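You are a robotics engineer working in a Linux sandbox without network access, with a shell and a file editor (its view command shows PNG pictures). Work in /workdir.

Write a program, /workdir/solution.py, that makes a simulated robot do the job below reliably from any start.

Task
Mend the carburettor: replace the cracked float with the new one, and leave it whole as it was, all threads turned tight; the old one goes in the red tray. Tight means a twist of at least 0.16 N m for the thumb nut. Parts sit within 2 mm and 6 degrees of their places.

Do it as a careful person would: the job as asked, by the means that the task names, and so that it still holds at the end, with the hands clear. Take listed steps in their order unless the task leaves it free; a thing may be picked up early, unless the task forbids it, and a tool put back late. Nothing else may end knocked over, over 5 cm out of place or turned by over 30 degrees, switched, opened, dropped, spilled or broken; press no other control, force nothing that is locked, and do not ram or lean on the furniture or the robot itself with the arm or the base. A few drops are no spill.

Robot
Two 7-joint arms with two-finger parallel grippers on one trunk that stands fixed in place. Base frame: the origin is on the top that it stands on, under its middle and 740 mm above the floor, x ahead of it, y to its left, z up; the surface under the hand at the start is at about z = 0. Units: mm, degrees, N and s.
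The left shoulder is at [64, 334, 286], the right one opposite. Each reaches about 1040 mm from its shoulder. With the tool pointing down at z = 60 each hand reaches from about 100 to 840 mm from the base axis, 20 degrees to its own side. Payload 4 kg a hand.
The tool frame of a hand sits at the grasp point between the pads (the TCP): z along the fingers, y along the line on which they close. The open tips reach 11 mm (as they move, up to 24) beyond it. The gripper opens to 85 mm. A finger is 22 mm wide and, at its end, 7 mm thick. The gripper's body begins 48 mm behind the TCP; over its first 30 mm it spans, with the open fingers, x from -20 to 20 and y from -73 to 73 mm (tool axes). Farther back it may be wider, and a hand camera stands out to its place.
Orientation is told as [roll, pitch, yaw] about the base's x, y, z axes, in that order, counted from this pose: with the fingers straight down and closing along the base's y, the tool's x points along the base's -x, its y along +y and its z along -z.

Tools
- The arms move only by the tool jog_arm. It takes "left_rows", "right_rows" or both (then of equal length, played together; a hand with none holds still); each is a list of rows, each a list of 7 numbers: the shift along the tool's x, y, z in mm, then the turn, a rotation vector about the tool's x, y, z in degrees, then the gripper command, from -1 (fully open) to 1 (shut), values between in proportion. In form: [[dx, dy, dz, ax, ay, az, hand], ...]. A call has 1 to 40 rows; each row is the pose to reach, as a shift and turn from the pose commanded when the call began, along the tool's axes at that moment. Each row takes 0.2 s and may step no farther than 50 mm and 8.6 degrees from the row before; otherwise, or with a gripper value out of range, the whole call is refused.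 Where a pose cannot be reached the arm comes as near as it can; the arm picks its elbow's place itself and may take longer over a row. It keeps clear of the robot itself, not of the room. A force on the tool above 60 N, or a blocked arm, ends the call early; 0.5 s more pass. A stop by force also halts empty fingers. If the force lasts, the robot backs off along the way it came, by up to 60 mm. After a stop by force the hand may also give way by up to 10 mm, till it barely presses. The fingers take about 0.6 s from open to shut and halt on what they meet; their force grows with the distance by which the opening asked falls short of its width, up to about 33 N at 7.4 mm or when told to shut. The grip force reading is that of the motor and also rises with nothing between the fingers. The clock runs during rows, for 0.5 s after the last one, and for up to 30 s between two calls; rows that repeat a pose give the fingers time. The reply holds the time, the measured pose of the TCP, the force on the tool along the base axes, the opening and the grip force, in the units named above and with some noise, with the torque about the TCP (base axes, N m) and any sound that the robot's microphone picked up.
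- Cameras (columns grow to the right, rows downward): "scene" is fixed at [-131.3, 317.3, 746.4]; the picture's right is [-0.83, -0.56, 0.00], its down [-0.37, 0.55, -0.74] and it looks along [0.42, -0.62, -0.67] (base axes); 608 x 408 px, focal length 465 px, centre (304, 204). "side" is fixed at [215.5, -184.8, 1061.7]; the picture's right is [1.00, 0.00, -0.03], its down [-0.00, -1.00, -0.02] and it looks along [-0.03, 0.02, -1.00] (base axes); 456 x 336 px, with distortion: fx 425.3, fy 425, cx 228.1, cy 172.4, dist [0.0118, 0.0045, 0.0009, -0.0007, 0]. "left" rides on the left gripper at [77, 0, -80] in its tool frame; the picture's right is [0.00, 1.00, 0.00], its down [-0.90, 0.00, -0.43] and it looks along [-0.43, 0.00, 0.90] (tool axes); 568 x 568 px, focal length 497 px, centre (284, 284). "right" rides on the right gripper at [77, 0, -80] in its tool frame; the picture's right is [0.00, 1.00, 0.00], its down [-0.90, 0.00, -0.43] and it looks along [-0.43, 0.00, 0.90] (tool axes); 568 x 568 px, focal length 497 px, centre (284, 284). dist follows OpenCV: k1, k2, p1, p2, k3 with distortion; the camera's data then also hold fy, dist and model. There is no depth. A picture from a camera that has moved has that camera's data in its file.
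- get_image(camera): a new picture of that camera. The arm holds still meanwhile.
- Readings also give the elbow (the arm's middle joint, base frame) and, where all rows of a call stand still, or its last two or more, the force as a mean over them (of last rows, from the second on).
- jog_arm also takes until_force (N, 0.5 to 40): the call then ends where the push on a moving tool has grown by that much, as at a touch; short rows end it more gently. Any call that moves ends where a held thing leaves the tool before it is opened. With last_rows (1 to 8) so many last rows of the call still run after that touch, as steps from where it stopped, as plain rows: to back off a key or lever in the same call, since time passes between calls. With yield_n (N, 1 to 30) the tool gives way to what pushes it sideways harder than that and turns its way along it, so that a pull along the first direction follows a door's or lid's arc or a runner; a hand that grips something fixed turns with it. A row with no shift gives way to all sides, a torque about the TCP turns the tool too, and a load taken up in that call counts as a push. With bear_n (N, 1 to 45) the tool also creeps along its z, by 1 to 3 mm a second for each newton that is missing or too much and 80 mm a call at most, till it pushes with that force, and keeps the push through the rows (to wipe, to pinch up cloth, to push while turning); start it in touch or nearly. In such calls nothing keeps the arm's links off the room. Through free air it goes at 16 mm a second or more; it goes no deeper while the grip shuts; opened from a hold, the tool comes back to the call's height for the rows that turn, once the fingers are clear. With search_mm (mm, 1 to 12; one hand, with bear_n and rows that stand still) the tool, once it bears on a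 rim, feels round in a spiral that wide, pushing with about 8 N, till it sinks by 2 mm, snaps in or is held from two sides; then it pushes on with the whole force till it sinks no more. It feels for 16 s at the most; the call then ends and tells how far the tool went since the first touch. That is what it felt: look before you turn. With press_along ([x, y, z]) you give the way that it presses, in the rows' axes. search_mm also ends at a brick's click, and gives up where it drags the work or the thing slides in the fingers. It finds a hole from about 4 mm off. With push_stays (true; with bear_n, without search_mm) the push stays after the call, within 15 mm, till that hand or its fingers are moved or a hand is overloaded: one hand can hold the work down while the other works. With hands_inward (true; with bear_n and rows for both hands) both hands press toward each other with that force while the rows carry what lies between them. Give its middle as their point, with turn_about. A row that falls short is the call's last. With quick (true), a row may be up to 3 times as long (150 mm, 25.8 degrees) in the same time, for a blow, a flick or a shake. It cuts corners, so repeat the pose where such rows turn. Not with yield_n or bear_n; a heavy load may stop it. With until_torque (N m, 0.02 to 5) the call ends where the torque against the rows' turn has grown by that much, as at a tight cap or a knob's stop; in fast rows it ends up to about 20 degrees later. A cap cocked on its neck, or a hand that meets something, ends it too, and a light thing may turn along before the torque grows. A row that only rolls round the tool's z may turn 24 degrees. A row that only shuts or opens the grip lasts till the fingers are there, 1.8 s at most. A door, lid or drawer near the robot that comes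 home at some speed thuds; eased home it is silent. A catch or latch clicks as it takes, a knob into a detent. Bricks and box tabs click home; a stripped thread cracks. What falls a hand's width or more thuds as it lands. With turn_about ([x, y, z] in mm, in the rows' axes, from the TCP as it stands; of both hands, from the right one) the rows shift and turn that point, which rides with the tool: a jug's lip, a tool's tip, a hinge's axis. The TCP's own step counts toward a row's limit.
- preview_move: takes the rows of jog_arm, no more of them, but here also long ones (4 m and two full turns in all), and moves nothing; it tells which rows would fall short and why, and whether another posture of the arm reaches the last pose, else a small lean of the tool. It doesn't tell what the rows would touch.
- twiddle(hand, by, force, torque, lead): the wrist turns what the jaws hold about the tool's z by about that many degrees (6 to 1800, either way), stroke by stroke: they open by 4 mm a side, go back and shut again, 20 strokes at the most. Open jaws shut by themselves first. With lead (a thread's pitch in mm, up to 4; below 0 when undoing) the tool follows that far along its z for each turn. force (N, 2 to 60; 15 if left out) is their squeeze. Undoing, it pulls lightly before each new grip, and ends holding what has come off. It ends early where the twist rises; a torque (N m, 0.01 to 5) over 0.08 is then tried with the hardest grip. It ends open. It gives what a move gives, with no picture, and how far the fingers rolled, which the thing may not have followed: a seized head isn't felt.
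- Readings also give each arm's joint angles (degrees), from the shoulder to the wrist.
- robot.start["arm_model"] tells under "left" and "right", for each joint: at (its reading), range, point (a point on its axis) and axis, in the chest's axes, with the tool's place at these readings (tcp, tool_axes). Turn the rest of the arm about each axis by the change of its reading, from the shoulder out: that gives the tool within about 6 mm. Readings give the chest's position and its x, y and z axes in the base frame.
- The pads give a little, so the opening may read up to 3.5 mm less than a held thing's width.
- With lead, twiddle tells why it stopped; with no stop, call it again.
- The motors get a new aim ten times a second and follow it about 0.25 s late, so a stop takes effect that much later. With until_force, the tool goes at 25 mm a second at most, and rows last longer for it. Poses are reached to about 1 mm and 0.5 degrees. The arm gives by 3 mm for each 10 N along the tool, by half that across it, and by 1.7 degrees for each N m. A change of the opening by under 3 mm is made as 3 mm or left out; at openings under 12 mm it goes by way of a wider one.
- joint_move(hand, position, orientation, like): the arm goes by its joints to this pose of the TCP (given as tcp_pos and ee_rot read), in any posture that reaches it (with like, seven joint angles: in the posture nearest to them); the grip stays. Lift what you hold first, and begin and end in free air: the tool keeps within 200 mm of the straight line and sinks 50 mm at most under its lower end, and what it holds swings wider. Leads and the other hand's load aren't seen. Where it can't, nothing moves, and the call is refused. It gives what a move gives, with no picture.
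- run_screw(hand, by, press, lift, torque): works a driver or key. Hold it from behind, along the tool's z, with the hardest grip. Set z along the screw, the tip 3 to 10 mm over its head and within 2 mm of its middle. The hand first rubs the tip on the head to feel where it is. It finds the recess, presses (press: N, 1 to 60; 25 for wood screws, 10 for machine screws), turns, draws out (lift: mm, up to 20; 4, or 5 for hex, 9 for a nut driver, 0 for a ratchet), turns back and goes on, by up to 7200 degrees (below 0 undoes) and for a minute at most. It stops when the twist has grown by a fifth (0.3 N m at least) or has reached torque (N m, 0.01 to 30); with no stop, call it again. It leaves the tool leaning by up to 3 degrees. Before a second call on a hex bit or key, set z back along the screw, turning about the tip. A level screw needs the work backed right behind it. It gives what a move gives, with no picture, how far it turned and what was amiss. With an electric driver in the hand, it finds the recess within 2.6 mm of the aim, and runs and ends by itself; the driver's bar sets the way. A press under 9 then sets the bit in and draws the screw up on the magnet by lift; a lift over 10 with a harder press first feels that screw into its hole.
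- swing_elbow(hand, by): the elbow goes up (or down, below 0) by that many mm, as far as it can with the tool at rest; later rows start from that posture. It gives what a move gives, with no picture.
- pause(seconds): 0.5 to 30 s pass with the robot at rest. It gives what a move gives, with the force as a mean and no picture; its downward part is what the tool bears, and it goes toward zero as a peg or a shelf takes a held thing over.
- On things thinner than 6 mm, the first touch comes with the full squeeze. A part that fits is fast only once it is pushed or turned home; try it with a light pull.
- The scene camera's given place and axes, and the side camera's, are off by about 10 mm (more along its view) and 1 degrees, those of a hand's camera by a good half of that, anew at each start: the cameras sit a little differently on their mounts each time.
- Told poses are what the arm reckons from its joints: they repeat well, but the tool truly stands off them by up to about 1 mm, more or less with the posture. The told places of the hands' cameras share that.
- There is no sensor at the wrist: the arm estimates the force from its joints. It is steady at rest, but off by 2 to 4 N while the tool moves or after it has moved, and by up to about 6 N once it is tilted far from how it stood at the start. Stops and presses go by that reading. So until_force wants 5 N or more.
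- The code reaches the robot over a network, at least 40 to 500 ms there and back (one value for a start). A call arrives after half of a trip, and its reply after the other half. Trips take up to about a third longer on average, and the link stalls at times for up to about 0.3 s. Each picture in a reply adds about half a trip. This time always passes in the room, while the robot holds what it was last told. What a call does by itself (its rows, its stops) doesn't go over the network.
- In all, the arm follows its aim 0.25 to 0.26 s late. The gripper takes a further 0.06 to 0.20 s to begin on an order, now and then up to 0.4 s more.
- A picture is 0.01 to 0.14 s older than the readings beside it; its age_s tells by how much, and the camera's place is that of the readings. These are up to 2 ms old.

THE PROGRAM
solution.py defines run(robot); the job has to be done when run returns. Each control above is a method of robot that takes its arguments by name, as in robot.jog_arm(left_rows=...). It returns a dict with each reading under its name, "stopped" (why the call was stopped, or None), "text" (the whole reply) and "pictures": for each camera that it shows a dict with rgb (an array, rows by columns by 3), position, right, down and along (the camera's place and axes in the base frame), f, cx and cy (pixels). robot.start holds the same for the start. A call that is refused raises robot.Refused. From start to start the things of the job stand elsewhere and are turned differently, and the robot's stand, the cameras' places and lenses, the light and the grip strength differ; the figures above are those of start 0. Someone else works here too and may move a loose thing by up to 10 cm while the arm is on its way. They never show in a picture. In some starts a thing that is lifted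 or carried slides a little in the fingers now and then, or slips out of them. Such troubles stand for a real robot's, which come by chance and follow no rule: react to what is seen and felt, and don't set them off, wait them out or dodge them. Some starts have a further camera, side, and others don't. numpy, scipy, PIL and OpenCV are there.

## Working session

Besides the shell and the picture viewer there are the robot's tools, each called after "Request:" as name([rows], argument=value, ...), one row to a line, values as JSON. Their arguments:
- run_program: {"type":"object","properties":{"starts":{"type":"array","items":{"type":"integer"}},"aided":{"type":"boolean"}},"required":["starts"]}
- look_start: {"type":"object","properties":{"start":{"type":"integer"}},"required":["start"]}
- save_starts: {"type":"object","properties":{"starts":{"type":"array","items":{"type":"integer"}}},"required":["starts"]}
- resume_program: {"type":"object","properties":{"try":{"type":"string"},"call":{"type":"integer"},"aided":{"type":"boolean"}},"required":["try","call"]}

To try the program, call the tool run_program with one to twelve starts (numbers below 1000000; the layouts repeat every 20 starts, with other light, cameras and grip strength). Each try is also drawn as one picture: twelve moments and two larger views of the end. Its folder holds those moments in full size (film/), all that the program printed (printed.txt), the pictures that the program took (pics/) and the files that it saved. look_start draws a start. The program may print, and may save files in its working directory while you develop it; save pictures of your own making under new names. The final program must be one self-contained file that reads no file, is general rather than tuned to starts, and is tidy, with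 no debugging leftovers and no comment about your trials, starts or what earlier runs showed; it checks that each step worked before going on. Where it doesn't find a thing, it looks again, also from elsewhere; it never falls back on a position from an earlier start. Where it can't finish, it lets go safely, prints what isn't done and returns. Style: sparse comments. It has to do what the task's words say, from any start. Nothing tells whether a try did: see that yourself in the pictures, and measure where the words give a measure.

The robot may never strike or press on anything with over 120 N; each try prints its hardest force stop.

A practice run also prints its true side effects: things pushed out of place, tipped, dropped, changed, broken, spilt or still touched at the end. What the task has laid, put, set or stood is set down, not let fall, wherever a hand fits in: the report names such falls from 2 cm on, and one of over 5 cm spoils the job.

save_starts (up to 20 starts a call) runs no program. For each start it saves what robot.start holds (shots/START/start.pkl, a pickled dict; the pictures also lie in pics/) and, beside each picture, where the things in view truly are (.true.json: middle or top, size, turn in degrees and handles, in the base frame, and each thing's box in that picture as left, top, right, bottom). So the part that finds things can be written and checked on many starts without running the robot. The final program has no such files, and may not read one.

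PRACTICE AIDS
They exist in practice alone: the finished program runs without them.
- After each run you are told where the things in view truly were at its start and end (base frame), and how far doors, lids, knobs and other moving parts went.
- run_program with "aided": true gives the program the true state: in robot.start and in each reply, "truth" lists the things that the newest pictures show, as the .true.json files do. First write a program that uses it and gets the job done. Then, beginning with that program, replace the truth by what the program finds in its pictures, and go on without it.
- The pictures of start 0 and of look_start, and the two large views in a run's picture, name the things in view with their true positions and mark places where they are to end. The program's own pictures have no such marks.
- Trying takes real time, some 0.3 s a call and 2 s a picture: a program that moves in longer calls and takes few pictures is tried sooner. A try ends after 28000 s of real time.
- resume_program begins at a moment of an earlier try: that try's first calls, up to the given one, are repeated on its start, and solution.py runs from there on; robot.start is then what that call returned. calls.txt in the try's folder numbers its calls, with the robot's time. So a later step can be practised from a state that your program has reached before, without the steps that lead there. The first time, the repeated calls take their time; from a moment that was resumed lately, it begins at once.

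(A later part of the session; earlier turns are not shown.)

```bash
cd /workdir; cat dev/p0_head.py dev/p2_room.py
```

```text
"""Replace the carburettor's cracked float, using one arm and its hand camera."""
import itertools
from contextlib import suppress
from dataclasses import dataclass, replace
from functools import cached_property, partial
from typing import NamedTuple

import cv2
import numpy as np
from scipy.optimize import least_squares
from scipy.spatial import ConvexHull
from scipy.spatial.distance import cdist
from scipy.spatial.transform import Rotation

UP = np.array([0.0, 0.0, 1.0])


class Trouble(Exception):
    """A step that cannot be finished."""


class Slipped(Exception):
    """The held part has left the fingers."""


def spin(vector):
    return Rotation.from_rotvec(vector, degrees=True).as_matrix()


def turn_of(matrix):
    return Rotation.from_matrix(matrix).as_rotvec(degrees=True)


def toward(angle):
    return np.array([np.cos(np.radians(angle)), np.sin(np.radians(angle)), 0.0])


def bearing(vector):
    return float(np.degrees(np.arctan2(vector[1], vector[0])))


def wrap(angle, period=360.0):
    return (angle + period / 2) % period - period / 2


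def at(point, z):
    return np.array([point[0], point[1], z], float)


def apart(a, b):
    return float(np.hypot(a[0] - b[0], a[1] - b[1]))


def hoop(radii, z, count=12, x=0.0):
    return np.array([toward(a) * r + [x, 0, z] for r in radii for a in np.arange(count) * 360 / count + 7 * r])


def border(half_x, half_y, z, count=7):
    line = np.linspace(-1, 1, count)
    return np.array([[u * half_x, v * half_y, z] for u in line for v in line if 1 in (abs(u), abs(v))])


def balls(points, radius):
    return np.c_[points, np.broadcast_to(radius, len(points))]


def outside(points, shapes):
    """How far the points keep from the nearest of some balls."""
    return np.min(cdist(points, shapes[:, :3]) - shapes[:, 3], 1)


def lattice(reach, step, *ways):
    """Shifts on a grid along the given ways, x and y if none are given."""
    ways = np.array(ways or np.eye(3)[:2])
    line = np.arange(-round(reach / step), round(reach / step) + 1) * step
    return np.array(list(itertools.product(line, repeat=len(ways)))) @ ways


# ---------------------------------------------------------------- free space

FLIP = np.diag([-1.0, 1.0, -1.0])
TABLE = np.array([450.0, 0, 0]) + lattice(760, 7)
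CARB_POSTS = ((0, 72, 8), (0, 55, 86), (0, 8, 114), (STUD, 5, 131), (-STUD, 5, 131))  # offset, radius, top
CARB_BODY = np.vstack([  # clamp, bolts, pipe, its narrow and its flared end, fuel tubes, cover, studs
    *(balls(border(23, 14, z, 5), 7.5) for z in (10, 20, 29)), balls(border(51, 37, 7, 2), 5),
    balls(np.linspace([0, -27, 52], [0, 30, 52], 9), 15.5),
    *(balls(hoop([radius], y, 16)[:, [0, 2, 1]] + 52 * UP, 5.5) for radius, y in ((10, -35), (17, 42))),
    balls(np.linspace([-50, 7.5, 66.5], [50, -7.5, 66.5], 21), 4.5),
    *(balls(hoop([24], z), 8) for z in (87, 100, 113)),
    *(balls(np.linspace([x, 0, 87], [x, 0, 127], 5), 8) for x in (STUD, -STUD))])


class Pose(NamedTuple):
    """TCP, the direction in which the camera stands out, and where the fingers lean to (its length in degrees)."""
    p: np.ndarray
    heading: float
    lean: np.ndarray = np.zeros(3)

    @property
    def axes(self):
        return spin(np.cross(self.lean, UP)) @ spin(UP * (self.heading - 180)) @ FLIP

    @property
    def pitch(self):
        return float(self.lean @ toward(self.heading))

    def level(self, z, way=UP):
        return self.shifted(way * (z - self.p[2]) / way[2])

    def shifted(self, by):
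        return self._replace(p=self.p + by)

    def resembles(self, other):
        return np.linalg.norm(self.p - other.p) < 70 and np.linalg.norm(turn_of(self.axes.T @ other.axes)) < 25


def aimed(spot, target, heading, pitch):
    """The pose that puts a point of the tool frame on the target, a little higher where the fingers slant."""
    pose = Pose(target, heading, toward(heading) * pitch)
    return pose.shifted(UP * min(0.17 * abs(pitch), 7) - pose.axes @ spot)


def in_steps(poses, step):
    """The way through the poses, cut into steps that the arm can follow."""
    path = []
    for a, b in zip(poses, poses[1:]):
        turn = np.hypot(b.heading - a.heading, 1.2 * np.linalg.norm(b.lean - a.lean))
        turn = max(turn, np.linalg.norm(turn_of(a.axes.T @ b.axes)))
        count = int(max(1, np.ceil(np.linalg.norm(b.p - a.p) / step), np.ceil(turn / 7)))
        path += [Pose(*(u + (v - u) * k / count for u, v in zip(a, b))) for k in range(1, count + 1)]
    return path


def finger_balls(opening):
    half = opening / 2
    finger = (half + 4, 16, 7), (half + 4, 2, 7), (half + 8, -14, 10), (half + 16, -34, 12), (half / 2 + 38, -62, 15)
    return np.array([(x, side * y, z, r) for side in (-1, 1) for x in (-5, 5) for y, z, r in finger], float)


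def hand_balls(opening):
    """The hand and the wrist as balls in the tool frame: x, y, z, radius."""
    body = (0, 0, -75, 28), (0, 0, -115, 45), (90, 0, -88, 26), (55, 0, -100, 18), (-50, 0, -108, 26)
    wrist = (50, 0, -155, 50), (0, 0, -160, 52), (0, 0, -220, 52), (0, 0, -300, 72), (0, 0, -340, 52)
    return np.vstack([finger_balls(opening), body, wrist])


class Room:
    """What stands on the table: upright posts (x, y, radius, top), the leaning leaflet and the table's edge."""

    def __init__(self, shoulders, parts):
        self.bases = np.array([np.zeros(3), *(at(shoulder, 0) for shoulder in shoulders)])
        self.fixtures = [(0, 0, 65, 250), (0, 0, 45, 1200), *((x, y, 55, 330) for x, y, _ in shoulders)]
        self.stand = np.vstack([shoulder + hoop([60], 0) for shoulder in shoulders])
        self.parts, self.tray, self.leaflet, self.idle_arm = parts, None, None, None
        self.carb, self.plate, self.carb_body = None, None, None
        self.grid = np.array([500.0, 0, 0]) + lattice(760, 15)
        self.bare, self.edges = np.zeros((0, 3)), None

    def map(self, views):
        """Add the stretches of bare table that the views show."""
        around = self.grid[:, None] + hoop([15, 35, 55], 0)
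        bare = np.any([view.colours(around) == COLOURS.index("table") for view in views], 0).mean(1) > 0.95
        self.bare, self.grid = np.vstack([self.bare, self.grid[bare & (self.grid[:, 0] > 0)]]), self.grid[~bare]
        self.edges = ConvexHull(np.vstack([self.bare, self.stand])[:, :2]).equations

    def inside(self, points):
        """How far the points are from leaving the known table; there may be a wall beyond it."""
        return 55 - np.max(points[..., :2] @ self.edges[:, :2].T + self.edges[:, 2], -1)

    def add_carburettor(self, carb):
        self.carb, axes = carb, spin(UP * carb.yaw)
        self.plate = carb.place + border(*PLATE, 2) @ axes.T
        self.carb_body = balls(carb.place + CARB_BODY[:, :3] @ axes.T, CARB_BODY[:, 3])
        self.fixtures += [(*(carb.place + x * axes[:, 0])[:2], radius, top) for x, radius, top in CARB_POSTS]

    def off_plate(self, points):
        return np.max(abs((points - self.carb.place) @ spin(UP * self.carb.yaw)) - PLATE, -1)

    def grounded(self, places):
        """The places, raised where they are on the carburettor's plate."""
        return places + np.outer(self.off_plate(places) < 0, UP * PLATE[2])

    def gap(self, points, without=None, under=False):
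        """How far the points keep from things. The carburettor counts as a block, unless it is to be reached under."""
        posts = self.fixtures + [post for part in self.parts if part is not without for post in part.posts]
        if self.tray:
            walls = self.tray.place + border(TRAY[0] / 2, TRAY[1] / 2, 0) @ spin(UP * self.tray.yaw).T
            posts += [(x, y, 9, TRAY[2]) for x, y, _ in walls]
        x, y, radius, top = np.transpose([post for post in posts if not under or apart(post, self.carb.place) > 45])
        gaps = np.maximum(np.hypot(points[:, :1] - x, points[:, 1:2] - y) - radius, points[:, 2:] - top).min(1)
        if under:
            gaps = np.minimum(gaps, outside(points, self.carb_body))
            if without and without.foot[2] < 0.7 * PLATE[2]:
                gaps = np.minimum(gaps, self.off_plate(points))
        if not self.leaflet:
            return gaps
        foot, facing, _ = self.leaflet
        width, depth, height = LEAFLET
        across, behind, z = (points - foot) @ toward(facing + 90), (foot - points) @ toward(facing), points[:, 2]
        face = (z * depth - behind * height) / np.hypot(depth, height)
        beyond = abs(across) - width / 2 - 15, -behind, behind - LEAFLET_STAND, z - height, face
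        return np.minimum(gaps, np.max(beyond, axis=0))

    def clearances(self, body, without=None, under=False):
        """How far each ball keeps from the things on the table and from the idle arm."""
        return np.minimum(self.gap(body[:, :3], without, under), outside(body[:, :3], self.idle_arm) - 12) - body[:, 3]

    def leeways(self, body, without=None, under=False):
        """The clearances, also from the table's edge."""
        return np.minimum(self.clearances(body, without, under), self.inside(body) - body[:, 3])

    def clutter(self):
        """The shapes of the leaflet and the robot, whose colours could be taken for a lost part's."""
        sheet = on_leaflet(np.linspace(-1, 1, 8), np.linspace(0.03, 1, 6))
        sheet = np.vstack([sheet, sheet[::6] * [0, 1, 0] - [LEAFLET_STAND, 0, 0]])
        bases = [balls(np.linspace(base + 30 * UP, base + 450 * UP, 9), 62) for base in self.bases]
        return [balls(self.leaflet.place + sheet @ spin(UP * self.leaflet.yaw).T, 6), *bases, *self.idle_arm]

    def twins(self, kind):
        """The shapes of the known parts that have this kind's colour."""
        return [balls(part.top + part.kind.shell @ part.axes.T, 2.5) for part in self.parts
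                if part.top is not None and part.kind.colour == kind.colour and (part.kind is NUT or not part.on_seat)]

    def open_places(self, places):
        return places[(self.gap(places) > -25) & (self.inside(places) > 0) & (places[:, 0] > 30)]

    def station(self, place, shoulder):
        """The nearest place to this one that the arm can well look down on."""
        roomy = TABLE[(TABLE[:, 0] > 170) & (cdist(TABLE, self.bases).min(1) > 230)]
        roomy = roomy[np.linalg.norm(roomy - shoulder, axis=1) < 850]
        return roomy[np.argmin(np.linalg.norm(roomy - at(place, 0), axis=1))]
```

```bash
cd /workdir; cat dev/p3_motion.py
```

```text
# ---------------------------------------------------------------- the arm

HOVER = 45.0


class Arm:
    UPPER, FORE, WRIST, NEAREST, FARTHEST = 421.0, 314.0, 310.0, 275.0, 716.0

    def __init__(self, robot, side):
        self.robot, self.side, self.state = robot, side, robot.start
        self.sense = 1 if side == "right" else -1
        joints = robot.start["arm_model"][side]["point"]
        self.shoulder = at(joints[0], joints[1][2]) + robot.start["chest position"]
        camera = robot.start["pictures"][side]
        self.camera, self.gaze = (camera["position"] - self.p) @ self.axes, camera["along"] @ self.axes
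        self.opening, self.load = 85.0, None
        self.sync()

    def read(self, name):
        return np.array(self.state[f"{self.side}_{name}"], float)

    @property
    def p(self):
        return self.read("tcp_pos")

    @property
    def axes(self):
        return Rotation.from_euler("xyz", self.read("ee_rot"), degrees=True).as_matrix() @ FLIP

    @property
    def width(self):
        return float(self.read("width"))

    def sync(self):
        """Take the measured pose for the commanded one."""
        self.aim = p, axes = self.p, self.axes
        lean = toward(bearing(axes[:, 2])) * np.degrees(np.arccos(min(-axes[2, 2], 1.0)))
        heading = bearing(spin(np.cross(UP, lean)) @ axes[:, 0])
        roughly = self.outward(p) + self.sense * self.read("joint angles")[6]
        self.pose = Pose(p, roughly + wrap(heading - roughly), lean)

    def links(self):
        """Balls along the arm."""
        wrist, palm = (self.p - self.axes[:, 2] * behind for behind in (self.WRIST, 60))
        joints = [at(self.shoulder, 30), self.shoulder, self.read("elbow"), wrist, palm]
        return balls(np.vstack([np.linspace(a, b, 14) for a, b in zip(joints, joints[1:])]), 50)

    def body(self, pose, hand):
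        """The hand's balls and some for the forearm, in the base frame."""
        axes = pose.axes
        wrist = pose.p - axes[:, 2] * self.WRIST
        forearm = np.linspace(wrist, at((wrist + self.shoulder) / 2, self.shoulder[2] + 230), 5)
        return np.vstack([balls(pose.p + hand[:, :3] @ axes.T, hand[:, 3]), balls(forearm, 58)])

    def outward(self, p):
        return bearing(p - self.shoulder)

    def twist(self, pose):
        return pose.heading - self.outward(pose.p)

    def reaches(self, pose):
        """Whether the wrist is neither too near the shoulder nor too far from it, nor bent too sharply."""
        along = pose.axes[:, 2]
        wrist = pose.p - along * self.WRIST - self.shoulder
        reach = np.linalg.norm(wrist)
        if reach > self.FARTHEST or np.hypot(*wrist[:2]) < max(self.NEAREST - max(0.0, wrist[2] - 50) / 3, 120):
            return False
        bend = np.arccos((reach ** 2 + self.FORE ** 2 - self.UPPER ** 2) / (2 * reach * self.FORE))
        slope = np.arcsin(wrist[2] / reach) - bend
        return at(toward(bearing(wrist)) * np.cos(slope), np.sin(slope)) @ along > -0.42

    def reaches_down(self, pose):
        return self.reaches(pose) and self.reaches(pose.shifted(UP * HOVER))

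    def leaning(self, p, twist):
        """The pose at p that leans no farther than the arm's reach demands."""
        out = self.outward(p)
        poses = (Pose(p, out + twist, toward(out) * lean) for lean in sorted(range(-50, 51, 2), key=abs))
        return next(filter(self.reaches, poses), Pose(p, out + twist))

    def arc(self, a, b):
        """Poses from a to b on a curve about the shoulder."""
        first, last = (np.array([apart(q.p, self.shoulder), self.outward(q.p), q.p[2], self.twist(q)]) for q in (a, b))
        if apart(a.p, b.p) < 20 and abs(a.heading - b.heading) < 20:
            return [a, b]
        count = 2 + int(max(apart(a.p, b.p) / 30, abs(b.heading - a.heading) / 13))
        between = [self.leaning(at(self.shoulder + toward(out) * radius, z), twist)
                   for radius, out, z, twist in np.linspace(first, last, count)]
        return [a, *between, b]

    def ways(self, a, b):
        """Arcs from a to b with the wrist turning on the way, at the end, at the start, or well back from both."""
        yield self.arc(a, b)
        for place, wrist in ((b, a), (a, b)):
            corner = self.leaning(place.p, self.twist(wrist))
            yield self.arc(a, corner) + self.arc(corner, b)[1:]
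        yield [a, *self.arc(a.shifted(-3 * a.lean), b.shifted(-3 * b.lean)), b]

    def call(self, name, **arguments):
        self.state = getattr(self.robot, name)(**arguments)
        if self.load and self.width < 2 * self.load.radius - 9:
            self.load = None
            self.sync()
            raise Slipped("the part has left the fingers")

    def play(self, rows, **options):
        """Run rows of shifts and turns; False if the arm was stopped or fell short."""
        rows = [[float(v) for v in (*row, 1 - self.opening / 42.5)] for row in rows]
        self.call("jog_arm", **{self.side + "_rows": rows}, **options)
        if self.state["stopped"] or "out of reach" in self.state["text"]:
            self.sync()
            return False
        p, axes = self.aim
        self.aim = (p + axes @ rows[-1][:3], axes @ spin(rows[-1][3:6]))
        return True

    def move(self, *poses, step=35, **options):
        """Go through the poses on straight lines; False if the arm was stopped or fell short."""
        path = in_steps((self.pose, *poses), step)
        while path:
            p, axes = self.aim
            rows = [[*axes.T @ (q.p - p), *turn_of(axes.T @ q.axes)] for q in path[:40]]
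            rows = list(itertools.takewhile(lambda row: np.linalg.norm(row[3:]) < 160, rows))
            if not self.play(rows, **options):
                return False
            self.pose, path = path[len(rows) - 1], path[len(rows):]
        return True

    def straighten(self, shift=0.0):
        """Lift the hand and take the plain posture with the elbow up, in which all joints have room."""
        self.move(self.pose.level(max(self.p[2], 370)))
        pose = self.leaning(at(self.p + shift, max(self.p[2], 370)), np.clip(self.twist(self.pose), -100, 100))
        angles = Rotation.from_matrix(pose.axes @ FLIP).as_euler("xyz", degrees=True)
        like = [self.sense * self.outward(pose.p), 20, 0, 85, 0, 80, float(self.sense * self.twist(pose))]
        with suppress(self.robot.Refused):
            self.call("joint_move", hand=self.side, position=pose.p.tolist(), orientation=angles.tolist(), like=like)
            self.sync()

    def feel(self, z, force, way=UP):
        """Go straight up or down to z, or on a slant; False if a touch holds the tool back."""
        goal, (line, axes) = self.pose.level(z, way), self.aim
        for _ in range(5):
            before = self.p[2]
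            if self.move(goal, step=4, until_force=force):
                if abs(self.p[2] - z) < 3.2:
                    return True
                self.move(goal.level(self.p[2], way))
                break
            self.aim, self.pose = (Pose(line, 0).level(self.p[2], way).p, axes), goal.level(self.p[2], way)
            if abs(self.p[2] - before) < 0.7:
                break
        return False

    def roll(self, angle, sink=0.0):
        """Turn about the fingers, slowly enough for the wrist to do it without the elbow."""
        count = int(np.ceil(abs(angle) / 10.5))
        if not self.play(np.linspace(0, [0, 0, sink, 0, 0, angle], count + 1)[1:]):
            raise Trouble("the wrist was stopped in a turn")
        self.pose = Pose(self.pose.p - UP * sink, self.pose.heading - angle)

    def rest(self):
        self.play([[0] * 6])

    def settle(self):
        """Take up the servo's standing error, unless the hand bears on something."""
        for _ in range(4):
            there = apart(self.p, self.pose.p) <= 0.45 and abs(self.p[2] - self.pose.p[2]) <= 0.7
            if there or np.linalg.norm(self.read("wrist_force")) > 12:
                return
            self.aim = (self.p, self.aim[1])
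            self.move(self.pose, self.pose)

    def open_to(self, opening):
        self.opening, self.load = opening, None
        self.rest()

    def shut(self, kind):
        """Close on a part; False, with the fingers open again, if the width is not the part's."""
        self.open_to(0.0)
        if not 2 * kind.radius - 3 < self.width < kind.radius + kind.extent + 1.2:
            self.open_to(kind.opening)
            return False
        self.load = kind
        return True
```

```bash
cd /workdir; sed -n 1,420p dev/p4_job.py
```

```text
# ---------------------------------------------------------------- the job

STROKE, TIGHT = 210.0, 0.19
SEATED = NUT.seat + 1.5  # the most that the camera may read for a nut that is down
PADS, TIPS = 18 * UP, 24 * UP
NUDGES = np.vstack([np.zeros((2, 3)), hoop([1.1], 0, 4), hoop([2.2], 0, 7)])


def find_leaflet(views, carb):
    """The leaflet stands near the carburettor and faces it."""
    places, found = carb + lattice(440, 15), []
    for yaw in np.arange(0, 360, 9):
        before, aside, _ = ((carb - places) @ spin(UP * yaw)).T
        found += match(views, LEAFLET_PATTERN, places[(before > 40) & (before < 330) & (abs(aside) < 330)], (yaw,))
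    likeliest = sorted(found, key=lambda m: m.score)[-4:]
    return max((sharpen(views, LEAFLET_PATTERN, m, 30, 9) for m in likeliest), key=lambda m: m.score)


def thickest(places):
    """The place that has the most others within one view."""
    return places[np.argmax(np.sum(cdist(places, places) < 200, 1))]


def studs(place, yaw):
    return [at(place, NUT.seat) + sign * STUD * toward(yaw) for sign in (1, -1)]


def adjust(sightings, mount, carb):
    """The camera mount and the carburettor's place that explain sightings of the nuts best, and how many fit."""
    def misfit(x):
        nuts, errors = studs(x[6:8], x[8]), []
        for view, k, pixel in sightings:
            view.remount(x[:6])
            errors.append((view.project(nuts[k]) - pixel) * np.linalg.norm(nuts[k] - view.eye) / view.f)
        return np.concatenate([np.ravel(errors) / 0.2, x[:6] / [5, 5, 12, 0.6, 0.6, 0.6]])

    best = least_squares(misfit, [*mount, *carb.place[:2], carb.yaw], loss="soft_l1")
    agreeing = np.sum(np.linalg.norm(best.fun[:-6].reshape(-1, 2), axis=1) < 5)
    return best.x[:6], Match(at(best.x[6:], 0), best.x[8], agreeing)


class Hold(NamedTuple):
    """A part's top and axes in the tool frame, and the hand's pitch at the grip."""
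    offset: np.ndarray
    turn: np.ndarray
    pitch: float

    @property
    def level(self):
        """The pitch at which the part would be upright."""
        return float(np.degrees(np.arctan2(self.turn[0, 2], -self.turn[2, 2])))


class Shove(NamedTuple):
    """Where the fingertips come in, how far they feel down from there, and their stroke."""
    start: np.ndarray
    depth: float
    stroke: np.ndarray


class Part:
    def __init__(self, name, kind):
        self.name, self.kind = name, kind
        self.top, self.axes = None, np.eye(3)  # as last seen; no top while it is held or lost
        self.seat, self.seat_yaw = None, 0.0  # its top when fitted with the hand's heading there, and its own
        self.hold = None  # from its first grip on

    def stand(self, top, yaw=0.0):
        self.top, self.axes = top, spin(UP * yaw)

    @property
    def upright(self):
        return self.axes[2, 2] > 0.99

    @property
    def foot(self):
        return at(self.kind.middle(self.top, self.axes), self.top[2] - self.kind.below(self.axes))

    @property
    def line(self):
        """The heading that a grip must have, give or take half a turn; None if any will do."""
        if self.kind is COVER and abs(self.axes[2, 2]) > 0.82:
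            return bearing(self.axes[:, 0])
        return bearing(self.axes[:, 2]) if abs(self.axes[2, 2]) < 0.99 else None

    @property
    def on_seat(self):
        if self.top is None:
            return False
        return self.upright and apart(self.top, self.seat.p) < 4 and self.top[2] > self.kind.seat - 4

    @property
    def posts(self):
        if self.top is None:
            return []
        kind, height = self.kind, self.top[2] + np.max(self.kind.shell @ self.axes[2]) + 4
        if kind is COVER and self.upright:
            return [(*(self.top + self.axes[:, 0] * x)[:2], radius, height) for radius, _, _, x in kind.barrels]
        return [(*self.foot[:2], kind.extent, height)]

    def held_at(self, pose):
        return Hold((self.top - pose.p) @ pose.axes * [1, 0, 1], pose.axes.T @ self.axes, pose.pitch)

    def righting(self, hold):
        """The pitch at which to set it down: turned toward upright if that gets it over, else as it was taken."""
        kind, tilt = self.kind, hold.level - hold.pitch
        pitch = float(np.clip(hold.pitch + np.clip(tilt, -kind.flip - 20, kind.flip + 20), *kind.pitches))
        return pitch if abs(pitch - hold.pitch) >= min(abs(tilt) - 15, kind.flip) else hold.pitch


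class Job:
    def __init__(self, robot):
        self.robot = robot
        self.arms = [Arm(robot, side) for side in ("left", "right")]
        self.arm, self.held, self.carb, self.refused = None, None, None, []
        self.mount, self.table, self.scene_shift = np.zeros(6), None, np.zeros(3)
        self.nuts = [Part("first nut", NUT), Part("second nut", NUT)]
        self.cover, self.ring = Part("cover", COVER), Part("baffle ring", RING)
        self.old, self.new = Part("cracked float", OLD_FLOAT), Part("new float", NEW_FLOAT)
        self.room = Room([arm.shoulder for arm in self.arms], [*self.nuts, self.cover, self.ring, self.old, self.new])

    def steps(self):
        yield "find the carburettor", self.survey
        for part in (*self.nuts, self.cover, self.ring):
            yield f"take off the {part.name}", partial(self.bring, part, self.lay_aside)
        yield "put the cracked float in the tray", partial(self.bring, self.old, self.lay_in_tray)
        for part in (self.new, self.ring, self.cover, *self.nuts):
            yield f"fit the {part.name}", partial(self.bring, part, self.fit)
        for nut in self.nuts:
            yield f"tighten the {nut.name}", partial(self.tighten, nut)

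    # ------------------------------------------------------------ getting about

    def route(self, goal):
        """The lowest way across to the goal that keeps the hand and its load clear; None if there is none."""
        arm, hand = self.arm, hand_balls(max(self.arm.width, self.arm.opening))
        if self.held:
            load = self.held.hold.offset + self.held.kind.shell[::3] @ self.held.hold.turn.T
            hand = np.vstack([hand, balls(load, 4)])

        def clearance(pose):
            return self.room.clearances(arm.body(pose, hand)).min()

        lowest = max(arm.pose.p[2], goal.p[2])
        for level in (lowest, *np.arange(lowest + 10, 400, 10)):
            ends = arm.pose.level(level), goal.level(level)
            needed = min(12, *(clearance(pose.level(max(level, 290))) - 3 for pose in ends))
            for across in arm.ways(*ends):
                if all(clearance(pose) >= needed for pose in across) and all(
                        clearance(pose) >= needed for pose in in_steps(across, 16)):
                    return [pose if arm.reaches(pose) else arm.leaning(pose.p, arm.twist(pose)) for pose in across]
        return None

    def travel(self, goal):
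        """Go to the goal; False, with a note to avoid it, if the arm does not get there."""
        arm = self.arm
        for _ in range(2):
            across = self.route(goal)
            if across and arm.move(across[0], *across, across[-1], goal):
                if np.linalg.norm(arm.p - goal.p) > 3:
                    arm.settle()
                return True
            if across and arm.state["stopped"]:
                raise Trouble("the arm met something on its way")
            if "other arm" in arm.state["text"]:
                self.park(50)
            arm.straighten(np.clip(self.carb - arm.p, -110, 110))
        self.refused.append(goal)
        return False

    def roomiest(self, spot, target, hand, worth=None, part=None, line=None, needed=3, under=False):
        """The best pose that puts a point of the tool frame on the target; None where the hand has no room."""
        arm, out, (low, high) = self.arm, self.arm.outward(target), (part.kind if part else NUT).pitches
        twists = range(-150, 151, 15) if line is None else wrap(line - out + np.array([0, 180]))
        best, best_rate = None, -np.inf
        for twist, pitch in itertools.product(twists, sorted({low, high, *range(-40, high, 5)}, key=abs)):
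            pose = aimed(spot, target, out + twist, pitch)
            awkward = 0.02 * abs(twist) + 0.3 * abs(pitch) + 0.3 * max(-pitch, 0) + 18 * bool(pitch)
            rate = (worth(pose) if worth else 0) - awkward
            if rate + 25 > best_rate and abs(twist) < 165 and arm.reaches_down(pose):
                gaps = self.room.leeways(arm.body(pose, hand), part, under)
                rate += min(gaps.min(), 25) + 10 * np.minimum(gaps - 4, 0).sum()
                rate -= 1000 * sum(map(pose.resembles, self.refused))
                if gaps.min() > needed and rate > best_rate:
                    best, best_rate = pose, rate
        return best

    # ------------------------------------------------------------ looking

    def look(self):
        self.arm.rest()
        return View(self.robot.get_image(camera=self.arm.side)["pictures"][self.arm.side], self.mount, self.table)

    def look_at(self, point, distance, worth=None):
        """A view of the point from this distance or, for want of room, a greater one; None if there is none."""
        arm = self.arm
        for more in (0, 0, 60, 120):
            pose = self.roomiest(arm.camera + arm.gaze * (distance + more), point, hand_balls(arm.width), worth)
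            if pose and self.travel(pose):
                view = self.look()
                view.blank(arm.body(arm.pose, finger_balls(arm.width)))
                view.rule_out_table(self.room.plate)
                return view
        return None

    def peeks(self):
        """Slanting views onto the carburettor's plate from both its ends, each with its middle."""
        def slant(way, pose):
            return 150 * min(pose.axes @ self.arm.gaze @ way, 0.7)

        for end in (0, 180):
            yield self.look_at(at(self.carb, 15), 260, partial(slant, toward(self.room.carb.yaw + end))), self.carb

    def overlook(self, place):
        """A wide view from over everything on the table, which also extends the map; None if there is none."""
        station = self.room.station(place, self.arm.shoulder)
        view = self.look_at(station, 430, lambda pose: 0 if pose.p[2] > LEAFLET[2] + 30 else -np.inf)
        if view:
            self.room.map([view])
        return view

    def scene(self, picture=None):
        view = View(picture or self.robot.get_image(camera="scene")["pictures"]["scene"])
        view.eye = view.eye + self.scene_shift
        for arm in self.arms:
            view.blank(arm.links())
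        return view

    def park(self, swing):
        """Hold the idle hand up near its shoulder, swung outward by this angle."""
        idle, = (arm for arm in self.arms if arm is not self.arm)
        rest = at(idle.shoulder + toward(np.sign(idle.shoulder[1]) * swing) * 270, 430)
        heading = idle.outward(rest) + np.clip(idle.twist(idle.pose), -140, 140)
        idle.move(idle.pose.level(max(idle.p[2], 350)), Pose(rest, heading))
        self.room.idle_arm = np.vstack([idle.links(), idle.body(idle.pose, hand_balls(85))])

    def engage(self, cost):
        """Pick the working arm and park the other; False if that changes nothing."""
        arm = min(self.arms, key=cost)
        if arm is self.arm:
            return False
        self.arm = arm
        self.park(5)
        arm.straighten()
        return True

    def circle(self, place, z):
        """Views from over a place with the wrist turned three ways."""
        twists = np.array([1, 0, -1]) * np.copysign(100, self.arm.twist(self.arm.pose))
        views = [self.look() for twist in twists if self.travel(self.arm.leaning(at(place, z), twist))]
        if not views:
            raise Trouble("the hand does not get over the carburettor")
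        return views

    def lookouts(self):
        """Views in which to seek the carburettor: the first scene, then with each hand over the table in turn."""
        yield View(self.robot.start["pictures"]["scene"])
        for arm in self.arms:
            self.carb = np.array([420, 0.4 * arm.shoulder[1], 0])
            self.engage(lambda other: other is not arm)
            yield from [*self.circle(self.carb, 350), self.scene()]

    def find_carburettor(self):
        """Its rough place, and the views from above that bear it out."""
        places = TABLE[(TABLE[:, 0] > 0) & (cdist(TABLE, self.room.bases[1:]).min(1) < 700)]
        for view in self.lookouts():
            for guess in match([view], CARB_PATTERN, places, HALF_TURN, 3):
                guess = sharpen([view], CARB_PATTERN, guess, 9, 15)
                if guess.score < 1.5:
                    continue
                self.carb = guess.place
                self.engage(lambda arm: apart(arm.shoulder, self.carb))
                views = self.circle(self.carb, 310)
                carb = seek(views, CARB_PATTERN, self.carb + lattice(110, 7))
                if carb.score > 1.6:
                    return carb, views
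        raise Trouble("the carburettor is not to be seen")

    def survey(self):
        picture = self.robot.start["pictures"]["scene"]
        first = self.scene(picture)
        carb, views = self.find_carburettor()
        in_scene = seek([View(picture)], CARB_PATTERN, carb.place + lattice(110, 7))
        if in_scene.score > 1.5:
            self.scene_shift = carb.place - in_scene.place
            first.eye = first.eye + self.scene_shift
        self.room.leaflet = foot, facing, _ = find_leaflet([*views, first, self.scene()], carb.place)
        if self.engage(lambda arm: apart(arm.shoulder, carb.place) - 0.3 * (arm.shoulder - foot) @ toward(facing)):
            views = self.circle(carb.place, 310)
        self.table = np.median([view.table for view in views], 0)
        carb = self.calibrate(carb, views)
        self.room.add_carburettor(match(views, TUBE_PATTERN, carb.place[None], (carb.yaw, carb.yaw + 180))[0])
        self.room.map([*views, first, self.scene()])
        self.trace_leaflet(views)
        self.chart(carb, [*views, first, self.scene()])

    def trace_leaflet(self, views):
        """Fit its edges from over both its ends; where they are not borne out, seek it afresh in wider views."""
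        for _ in range(3):
            foot, facing, _ = self.room.leaflet
            ends = (self.overlook(foot + toward(facing + side) * LEAFLET[0] / 2) for side in (90, -90))
            views = views + [view for view in ends if view]
            for reach, swing in ((70, 12), (15, 3)):
                self.room.leaflet = sharpen(views, LEAFLET_EDGES, self.room.leaflet, reach, swing)
            if self.room.leaflet.score > 0.45:
                return
            views = self.circle(self.carb, 400)
            self.room.leaflet = find_leaflet(views, self.carb)

    def calibrate(self, guess, high_views):
        """Work out both the camera's mount and the carburettor's place from views of its nuts."""
        for z in (205, 235, 195):
            views, carb, mount = high_views + self.circle(guess.place, z), guess, np.zeros(6)
            for reach in (14, 2):
                sightings = []
                for view in views:
                    view.remount(mount)
                    expected = carb if reach < 10 else sharpen([view], CARB_PATTERN, guess, 18, 6)
                    for k, nut in enumerate(studs(expected.place, expected.yaw)):
                        fit = view.locate(NUT, nut, np.eye(3), lattice(reach, 0.6), FREE)
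                        if fit.support > 0.5:
                            sightings.append((view, k, view.project(fit.top)))
                mount, carb = adjust(sightings, mount, carb)
            if carb.score >= 8:
                self.mount = mount
                return carb
        raise Trouble("the carburettor's nuts are not to be made out")

    def chart(self, carb, views):
        """Note the seats of the parts, the free table, the tray and the new float."""
        arm, room, self.carb = self.arm, self.room, carb.place
        heading = arm.outward(self.carb) + wrap(carb.yaw - arm.outward(self.carb), 180)
        for nut, top in zip(self.nuts, studs(self.carb, carb.yaw)):
            nut.top, nut.seat = top, Pose(top, arm.outward(top) + STROKE / 2)
        for part in (self.cover, self.ring, self.old):
            part.stand(at(self.carb, part.kind.seat), heading)
            part.seat, part.seat_yaw = Pose(part.top, heading), heading
        self.new.seat = self.old.seat
        places = room.open_places(TABLE)
        tray = seek(views, TRAY_PATTERN, places)
        flat = part_patterns(NEW_FLOAT)[0][0]
        spare = sharpen(views, flat, match(views, flat, places)[0], 6, 0)
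        room.tray = tray if tray.score > 0.3 else None
        self.new.top = at(spare.place, NEW_FLOAT.height) if spare.score > 0.5 else None

    def measure(self, part, reach):
        """Fit an upright part near the place where it was last seen; False if it is not there."""
        fit = self.look().locate(part.kind, part.top, part.axes, lattice(reach, 0.5), FLAT)
        if fit.support > 0.42:
            part.top, part.axes = fit.top, fit.axes
        return fit.support > 0.42

    def gauge(self, nut):
        """Measure the height of a nut on its stud; False if it is not there."""
        fit = self.look().locate(NUT, at(nut.seat.p, nut.top[2]), np.eye(3), lattice(4, 0.25, UP), RISE)
        if fit.support > 0.4:
            nut.top = fit.top
        return fit.support > 0.4

    def vantages(self, patterns, near, known, extra):
        """Views with their middles: over the last place, the extra ones, where the scene hints, then all over."""
        unseen, place = TABLE[np.linalg.norm(TABLE - at(self.arm.shoulder, 0), axis=1) < 950], at(near, 0)
        for widely in (False, True) * 15:
            view, distance = self.overlook(place), np.linalg.norm(unseen - place, axis=1)
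            bare = view is not None and view.colours(unseen) == COLOURS.index("table")
            unseen = unseen[distance > np.where(bare, 260, 70)]
            yield view, place
            yield from extra
            left, scene = self.room.open_places(unseen), self.scene()
            if not len(left):
                return
            scene.blank(known, 8)
            hint = max((match([scene], pattern, left, yaws)[0] for pattern, yaws in patterns), key=lambda m: m.score)
            if hint.score > 0.8:
                place = hint.place
            else:
                place = thickest(left[::9]) if widely else min(left, key=partial(apart, near))

    def hunt(self, patterns, near, known=(), perches=(), extra=()):
        """Places that have the thing's colours, on the ground or at these heights on the carburettor."""
        room, tried = self.room, []
        for view, place in self.vantages(patterns, near, known, extra):
            if view is None:
                continue
            view.blank(known)
            found = [match([view], pattern, at(self.carb, z) + lattice(48, 2), yaws)[0]
                     for pattern, yaws in patterns for z in perches]
            view.blank(room.carb_body[room.carb_body[:, 2] > 40])
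            around, fresh = room.grounded(room.open_places(place + lattice(270, 3.5))), []
            found += [m for pattern, yaws in patterns for m in match([view], pattern, around, yaws, 4)]
            for spot, _, score in sorted(found, key=lambda m: -m.score):
                if score > 0.62 and sum(np.linalg.norm(spot - other) < 14 for other in tried + fresh) < 2:
                    tried.append(spot)
                    fresh.append(spot)
                    yield spot

    def identify(self, kind, place):
        """The part at this place, if it is plain in one view or borne out by views from two sides; else None."""
        middle, views, headings, likely = place + UP * kind.height / 2, [], [], []

        def worth(pose):
            sight = middle - np.outer(np.arange(25, 130, 13), pose.axes @ self.arm.gaze)
            hidden = max(11 - self.room.gap(sight, under=True).min(), 0) if place[2] < 50 else 0
            return -3 * hidden - 40 * sum(abs(wrap(pose.heading - other)) < 70 for other in headings)

        def joint(fit, own):
            seconded = max((view.bears_out(kind, fit) for view in views if view is not own), default=0)
            return fit._replace(support=(fit.support + seconded) / 2)

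        for _ in range(3):
            view = self.look_at(middle, max(220, 9 * kind.extent), worth)
            if view is None or any(abs(wrap(self.arm.pose.heading - other)) < 25 for other in headings):
                break
            views.append(view)
            headings.append(self.arm.pose.heading)
            view.blank(self.room.twins(kind))
            fits = view.recognise(kind, place)
            if fits[0].support > 0.8:
```

```bash
cd /workdir; sed -n 421,820p dev/p4_job.py
```

```text
                return fits[0]
            if fits[0].support < 0.35 and not likely:
                break
            likely += [(fit, view) for fit in fits[:4] if fit.support > 0.45]
            best = max(itertools.starmap(joint, likely), key=lambda fit: fit.support, default=None)
            if best and best.support > 0.59:
                return best
        return None

    def find(self, part):
        """Search for a part, however it lies, on the table, in the tray or on the carburettor."""
        last, part.top = [] if part.top is None else [part.foot], None
        perches = [GASKET] + [other.top[2] for other in (self.old, self.new, self.cover) if other.on_seat]
        known = self.room.clutter() + self.room.twins(part.kind)
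        elsewhere = self.hunt(part_patterns(part.kind), last[0] if last else self.arm.p, known, perches, self.peeks())
        for place in itertools.chain(last, elsewhere):
            fit = self.identify(part.kind, place)
            if fit:
                part.top, part.axes = fit.top, fit.axes
                return
        raise Trouble(f"the {part.name} is not to be found")

    def see_tray(self, view, near):
        found = seek([view], TRAY_PATTERN, near + lattice(40, 6))
        if found.score > 0.8:
            self.room.tray = found
        return found.score > 0.8

    def find_tray(self):
        for place in self.hunt([(TRAY_PATTERN, HALF_TURN)], self.room.tray.place if self.room.tray else self.carb):
            view = self.look_at(place, 330)
            if view and self.see_tray(view, place):
                return
        raise Trouble("the tray is not to be found")

    def in_hand(self, part):
        """The held part as the camera sees it; None if it has tipped or slid too far in the fingers."""
        view, arm, kind = self.look(), self.arm, part.kind
        top, axes = arm.p + arm.axes @ part.hold.offset, arm.axes @ part.hold.turn
        along_pads = lattice(10, 0.5, arm.axes[:, 0], arm.axes[:, 2])
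        free = view.locate(kind, top, axes, along_pads, [*FREE, about(arm.axes[:, 1])])
        slide = free.top[2] - top[2]
        flat = view.locate(kind, top + UP * slide * (abs(slide) > 1.2), axes, lattice(5, 0.5), FLAT)
        tipped = np.linalg.norm(turn_of(free.axes @ flat.axes.T)) > 4 and free.support > flat.support
        return None if flat.support < 0.42 or tipped or abs(slide) > 6 else flat

    # ------------------------------------------------------------ taking

    def bring(self, part, put):
        self.refused = []
        for _ in range(14):
            try:
                if self.take(part) and put(part):
                    return
            except Slipped:
                self.held, part.top = None, None
                self.arm.open_to(part.kind.opening)
                self.find(part)
                if part is self.cover and put == self.fit:
                    self.restore_ring()
        raise Trouble(f"the {part.name} could not be brought to its place")

    def restore_ring(self):
        """Fit the ring again if the falling cover has knocked it off."""
        if self.cover.foot[2] > 40:
            self.bring(self.cover, self.lay_aside)
        self.find(self.ring)
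        if not self.ring.on_seat:
            self.bring(self.ring, self.fit)

    def grip_pose(self, part):
        """How to take a part, so that it can be turned back if it has fallen over; None if there is no room."""
        def worth(pose):
            return 2 * abs(part.righting(part.held_at(pose)) - pose.pitch)

        if part.on_seat:
            return Pose(part.top + UP * part.kind.grip, part.seat.heading)
        hand = np.vstack([hand_balls(part.kind.opening), finger_balls(2 * part.kind.radius)])
        return self.roomiest(PADS, self.pads_place(part), hand, worth, part, part.line, -10)

    def pads_place(self, part):
        return part.foot + UP * (part.kind.height + part.kind.grip) - PADS

    def realigned(self, grip, part):
        turn = 0.0 if part.line is None else wrap(part.line - grip.heading, 180)
        return aimed(PADS, self.pads_place(part), grip.heading + turn, grip.pitch)

    def headroom(self, pose, part):
        """The lift over a pose at a part from which on the hand has to feel its way down."""
        hand = hand_balls(self.arm.opening)
        for lift in UP * np.arange(HOVER, 150, 15)[:, None]:
            if part.on_seat or self.room.clearances(self.arm.body(pose.shifted(lift), hand), part).min() > 0:
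                return lift
        return UP * HOVER

    def shoves(self, part):
        """Strokes for the fingertips that press on a part and draw it, and ones that push it from beside."""
        kind, foot = part.kind, part.foot

        def room_along(stroke):
            return self.room.leeways(balls(np.linspace(foot, foot + stroke, 9), 0), part)

        ways = sorted(hoop([1], 0, 24), key=lambda way: -room_along(way * 35).sum())
        here, behind, top = room_along(0).min(), kind.extent + 14, 2 * kind.middle(part.top, part.axes) - foot
        free = [way for way in ways if room_along(-way * behind).min() > min(10, here - 3)
                and room_along(way * 35).min() > min(kind.radius, here) - 3]
        pushes = [Shove(foot + UP * 6 - way * behind, 0.0, way * (40 + kind.extent - kind.radius)) for way in free]
        return [Shove(top + UP * 5, (top - foot)[2] + 5, ways[0] * 35)], pushes

    def shove(self, part, plan, under):
        """Make a stroke with the shut fingers; False if the hand has no room for it."""
        arm, room, hand = self.arm, self.room, hand_balls(0)

        def worth(pose):
            return 5 * np.minimum(room.leeways(arm.body(pose.shifted(plan.stroke), hand), part, under), 0).sum()

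        if under:
            hand = np.vstack([hand - [0, 0, back, 0] for back in (-2, 7, HOVER, 2 * HOVER)])
        needed = -4 if under else min(-5, room.gap(plan.start[None], part)[0] - 20)
        pose = self.roomiest(TIPS, plan.start, hand, worth, part, None, needed, under)
        if pose is None:
            return False
        hover = -2 * HOVER * pose.axes[:, 2] if under else self.headroom(pose, part) + UP * part.kind.radius
        if self.travel(pose.shifted(hover)):
            arm.feel(pose.p[2], 6, hover)
            if arm.p[2] < pose.p[2] + 6:
                if plan.depth and not arm.feel(pose.p[2] - plan.depth, 6):
                    arm.move(arm.pose.shifted(-2 * UP))
                arm.move(arm.pose.shifted(plan.stroke), step=4, until_force=18)
            arm.move(arm.pose.level(pose.p[2] + hover[2], hover))
            part.top = None
        self.refused.append(pose)
        return True

    def dislodge(self, part, from_above):
        """Get a part out of a tight corner, and find it again."""
        under = apart(part.foot, self.carb) < 66 and part.foot[2] < 50
        draws, pushes = self.shoves(part)
        self.arm.open_to(0.0)
        for plan in draws + pushes if from_above else pushes + draws:
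            if self.shove(part, plan, under):
                break
        self.arm.open_to(part.kind.opening)
        self.find(part)

    def descend(self, grip, part):
        """Bring the open fingers down round a part, looking again on the way; False if they do not get there."""
        arm, hover = self.arm, self.headroom(grip, part)
        if not self.travel(grip.shifted(hover)) or part.upright and not self.measure(part, 5 if part.on_seat else 14):
            return False
        grip = self.realigned(grip, part)
        arm.move(grip.shifted(hover))
        there = arm.feel(grip.p[2], 10)
        if there and part.upright and abs(grip.pitch) < 1:
            if self.measure(part, 4):
                arm.move(self.realigned(grip, part))
            else:
                there = part.on_seat
        if there:
            arm.settle()
        else:
            arm.move(grip.shifted(hover))
        return there

    def reach(self, part):
        arm, misses, from_above = self.arm, 0, itertools.cycle((True, False))
        if arm.opening != part.kind.opening:
            if apart(arm.p, self.carb) < 70:
                arm.move(arm.pose.level(max(arm.pose.p[2], 170)))
            arm.open_to(part.kind.opening)
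        if part.top is None or not part.upright:
            self.find(part)
        for _ in range(10):
            grip, before = self.grip_pose(part), part.foot
            if grip is None or misses >= 2 and not part.on_seat:
                self.dislodge(part, next(from_above))
                misses = 0
            elif self.descend(grip, part):
                return
            else:
                self.find(part)
                if apart(before, part.foot) < 8:
                    self.refused.append(grip)
                    misses += 1
        raise Trouble(f"the fingers do not get round the {part.name}")

    def take(self, part):
        arm, kind = self.arm, part.kind
        self.reach(part)
        if part.hold is None and part.on_seat:
            part.seat, part.seat_yaw = Pose(part.top, arm.pose.heading), bearing(part.axes[:, 0])
            if part is self.ring:
                self.new.seat = part.seat.level(NEW_FLOAT.seat)
        if kind is NUT and part.on_seat:
            self.unscrew(part)
        else:
            part.hold = part.held_at(arm.pose._replace(p=arm.p))
            if not arm.shut(kind):
                return False
        if part.on_seat and not arm.feel(kind.seat + kind.grip + kind.lead + 6, 18):
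            arm.feel(part.top[2] + kind.grip, 8)
            arm.open_to(kind.opening)
            return False
        self.held, part.top = part, None
        return True

    def unscrew(self, nut):
        """Undo the nut stroke by stroke, till a light pull lifts it."""
        arm = self.arm
        nut.hold = Hold(UP * NUT.grip, FLIP, 0.0)
        for _ in range(26):
            arm.roll(STROKE, arm.pose.p[2] - nut.top[2] - NUT.grip)
            if not arm.shut(NUT):
                break
            arm.roll(-STROKE, -STROKE / 360)
            if nut.top[2] > NUT.seat + 4 and arm.feel(arm.pose.p[2] + 7, 7):
                return
            arm.open_to(NUT.opening)
            if not self.gauge(nut):
                nut.top = nut.top + UP * STROKE / 360
        raise Trouble(f"the {nut.name} does not come off")

    # ------------------------------------------------------------ putting down

    def resting(self, part, pose, floor):
        """The pose lowered till the held part, or else the fingertips, would touch the floor."""
        drop = part.kind.below(pose.axes @ part.hold.turn) - pose.axes[2] @ part.hold.offset
        return pose.level(floor + max(drop, TIPS[2]))

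    def set_down(self, part, pose, floor):
        """Lower the held part till it stands, and let go; False if it meets something higher up."""
        arm, kind, rest = self.arm, part.kind, self.resting(part, pose, floor)
        arm.feel(rest.p[2] - 6, 6)
        down = arm.p[2] < rest.p[2] + 13
        if down:
            arm.open_to(kind.opening)
            self.held, part.top, part.axes = None, arm.p + arm.axes @ part.hold.offset, arm.axes @ part.hold.turn
            if abs(pose.pitch - part.hold.level) < 30:
                part.stand(at(part.top, floor + kind.height), bearing(part.axes[:, 0]))
        arm.move(rest.shifted(UP * HOVER))
        return down

    def free_spots(self, part, pitches):
        """Places and headings, nearest to the carburettor first, at which the hand has room for all these pitches."""
        arm, room, kind, hand = self.arm, self.room, part.kind, hand_balls(part.kind.opening)
        places = room.bare[room.gap(room.bare) > kind.extent + 35]
        places = places[np.argsort(np.linalg.norm(places - self.carb, axis=1))]
        for place, twist in itertools.product(places, (0, 45, -45, 90, -90, 135, -135) if any(pitches) else (0,)):
            heading, target = arm.outward(place) + twist, at(place, kind.height + kind.grip) - PADS
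            poses = (aimed(PADS, target, heading, pitch) for pitch in (0.0, *pitches))
            if arm.reaches(Pose(at(place, 190), heading)) and all(
                    arm.reaches_down(pose) and room.leeways(arm.body(pose, hand)).min() > 18 for pose in poses):
                yield aimed(PADS, target, heading, pitches[0])

    def lay_aside(self, part):
        """Set the held part on a free stretch of table, turning it back if it had fallen over."""
        hold, pitch, refused = part.hold, part.righting(part.hold), []
        plans = [[pitch], [hold.pitch]]
        if abs(pitch - hold.level) >= 30 and abs(pitch - hold.pitch) < 120:
            plans = [[pitch, regrip] for regrip in sorted(part.kind.pitches, reverse=bool(pitch > hold.level))] + plans
        for spot in itertools.chain(*(self.free_spots(part, pitches) for pitches in plans)):
            if all(apart(spot.p, other.p) > 70 for other in refused):
                pose = self.resting(part, spot, 0.0)
                if self.travel(pose.shifted(UP * HOVER)) and self.set_down(part, pose, 0.0):
                    if part.upright and (abs(spot.pitch - hold.pitch) > 5 or not self.measure(part, 14)):
                        self.find(part)
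                    return True
                refused.append(spot)
        raise Trouble(f"there is no free place for the {part.name}")

    def lay_in_tray(self, part):
        kind = part.kind
        if not self.room.tray:
            self.find_tray()
        for _ in range(5):
            place = self.room.tray.place
            pose = self.roomiest(PADS, at(place, TRAY_FLOOR + kind.height + kind.grip) - PADS, hand_balls(kind.opening))
            if pose is None:
                raise Trouble("there is no room at the tray")
            if abs(part.hold.level) > 2:
                self.lay_aside(part)
                return False
            if not self.travel(pose.shifted(UP * (HOVER + 10))):
                continue
            if not self.see_tray(self.look(), place):
                self.find_tray()
            elif apart(place, self.room.tray.place) < 7 and self.set_down(part, pose, TRAY_FLOOR):
                return self.in_tray(part)
        raise Trouble("the float could not be lowered into the tray")

    def in_tray(self, part):
        self.travel(self.arm.pose.level(130))
        if not self.see_tray(self.look(), self.room.tray.place):
            self.find_tray()
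        if not (part.upright and self.measure(part, 16)):
            self.find(part)
        inside = abs((part.top - self.room.tray.place) @ spin(UP * self.room.tray.yaw))[:2]
        return part.upright and bool(np.all(inside < np.array(TRAY[:2]) / 2 - 12))

    # ------------------------------------------------------------ fitting

    def fit(self, part):
        """Lower the held part onto its post or stud; False if it has to be taken again."""
        arm, kind = self.arm, part.kind
        above = kind.seat + kind.grip + kind.lead + 20
        if abs(part.hold.level) < 2 and abs(part.hold.pitch) < 2 and self.travel(part.seat.level(above)):
            for nudge in NUDGES:
                seen = self.in_hand(part)
                if seen is None:
                    break
                turn = wrap(part.seat_yaw - bearing(seen.axes[:, 0]), 180) if kind is COVER else 0.0
                home = Pose(part.seat.p - spin(UP * turn) @ (seen.top - arm.p) + nudge, arm.pose.heading + turn)
                clear = home.p[2] + kind.lead + 3
                arm.move(home.level(max(arm.pose.p[2], clear)))
                if not arm.feel(clear, 8):
                    break
                arm.settle()
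                arm.feel(home.p[2] - 2, 10)
                if kind is NUT and arm.p[2] < home.p[2] + kind.lead - 1.3 and self.start_thread():
                    return self.run_down(part, arm.p[2] - home.p[2])
                if kind is not NUT and arm.p[2] < home.p[2] + 3:
                    return self.leave_seated(part)
                arm.feel(clear, 18)
                arm.move(Pose(at(home.p, clear), part.seat.heading))
            arm.feel(above, 18)
        self.lay_aside(part)
        self.find(part)
        return False

    def leave_seated(self, part):
        self.arm.open_to(part.kind.opening)
        self.held = None
        part.stand(part.seat.p, part.seat_yaw)
        self.arm.move(self.arm.pose.shifted(UP * 25))
        return self.measure(part, 4) and apart(part.top, part.seat.p) < 2

    def start_thread(self):
        """Turn the nut onto its stud, and try it with a light pull."""
        arm = self.arm
        arm.move(arm.pose.shifted(-0.7 * UP))
        arm.roll(STROKE, STROKE / 360)
        return not arm.feel(arm.pose.p[2] + 6, 7)

    def run_down(self, nut, height):
        """Screw the nut on from this height over its seat, till it is down."""
        arm, seated = self.arm, 0
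        self.held = None
        nut.stand(nut.seat.p + UP * height)
        for _ in range(24):
            arm.open_to(NUT.opening)
            arm.roll(-STROKE)
            if not self.gauge(nut):
                nut.top = at(nut.top, max(nut.top[2] - STROKE / 360, NUT.seat))
            seated += nut.top[2] < SEATED
            if seated == 4:
                return True
            arm.move(nut.seat.level(nut.top[2] + NUT.grip))
            if not arm.shut(NUT):
                break
            arm.roll(STROKE, min(STROKE / 360, nut.top[2] - NUT.seat))
        raise Trouble(f"the {nut.name} does not go down its stud")

    def tighten(self, nut):
        arm = self.arm
        for _ in range(4):
            self.reach(nut)
            arm.call("twiddle", hand=arm.side, by=120, force=20, lead=1.0, torque=TIGHT)
            tight = "rose to the torque" in arm.state["text"]
            arm.sync()
            arm.move(nut.seat.level(NUT.seat + NUT.grip))
            if tight and self.gauge(nut) and nut.top[2] < SEATED:
                return
        raise Trouble(f"the {nut.name} does not come tight")

    def withdraw(self):
        """Set down what is still held, and lift the open hand clear."""
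        arm = self.arm
        if self.held:
            with suppress(Trouble, Slipped, self.robot.Refused):
                self.lay_aside(self.held)
        if arm.load:
            with suppress(Slipped):
                arm.feel(arm.load.height + arm.load.grip - 3, 6)
            arm.open_to(min(arm.width + 14, 85))
        arm.move(arm.pose.shifted(UP * HOVER), arm.leaning(at(arm.p, max(arm.p[2] + HOVER, 300)), arm.twist(arm.pose)))


def run(robot):
    job = Job(robot)
    steps = list(job.steps())
    try:
        while steps:
            _, step = steps[0]
            step()
            steps.pop(0)
        print("The float is replaced and both nuts are tight.")
    except Exception as trouble:
        print(f"Stopped: {trouble}. Not done: " + "; ".join(name for name, _ in steps))
    if job.arm:
        job.withdraw()
```

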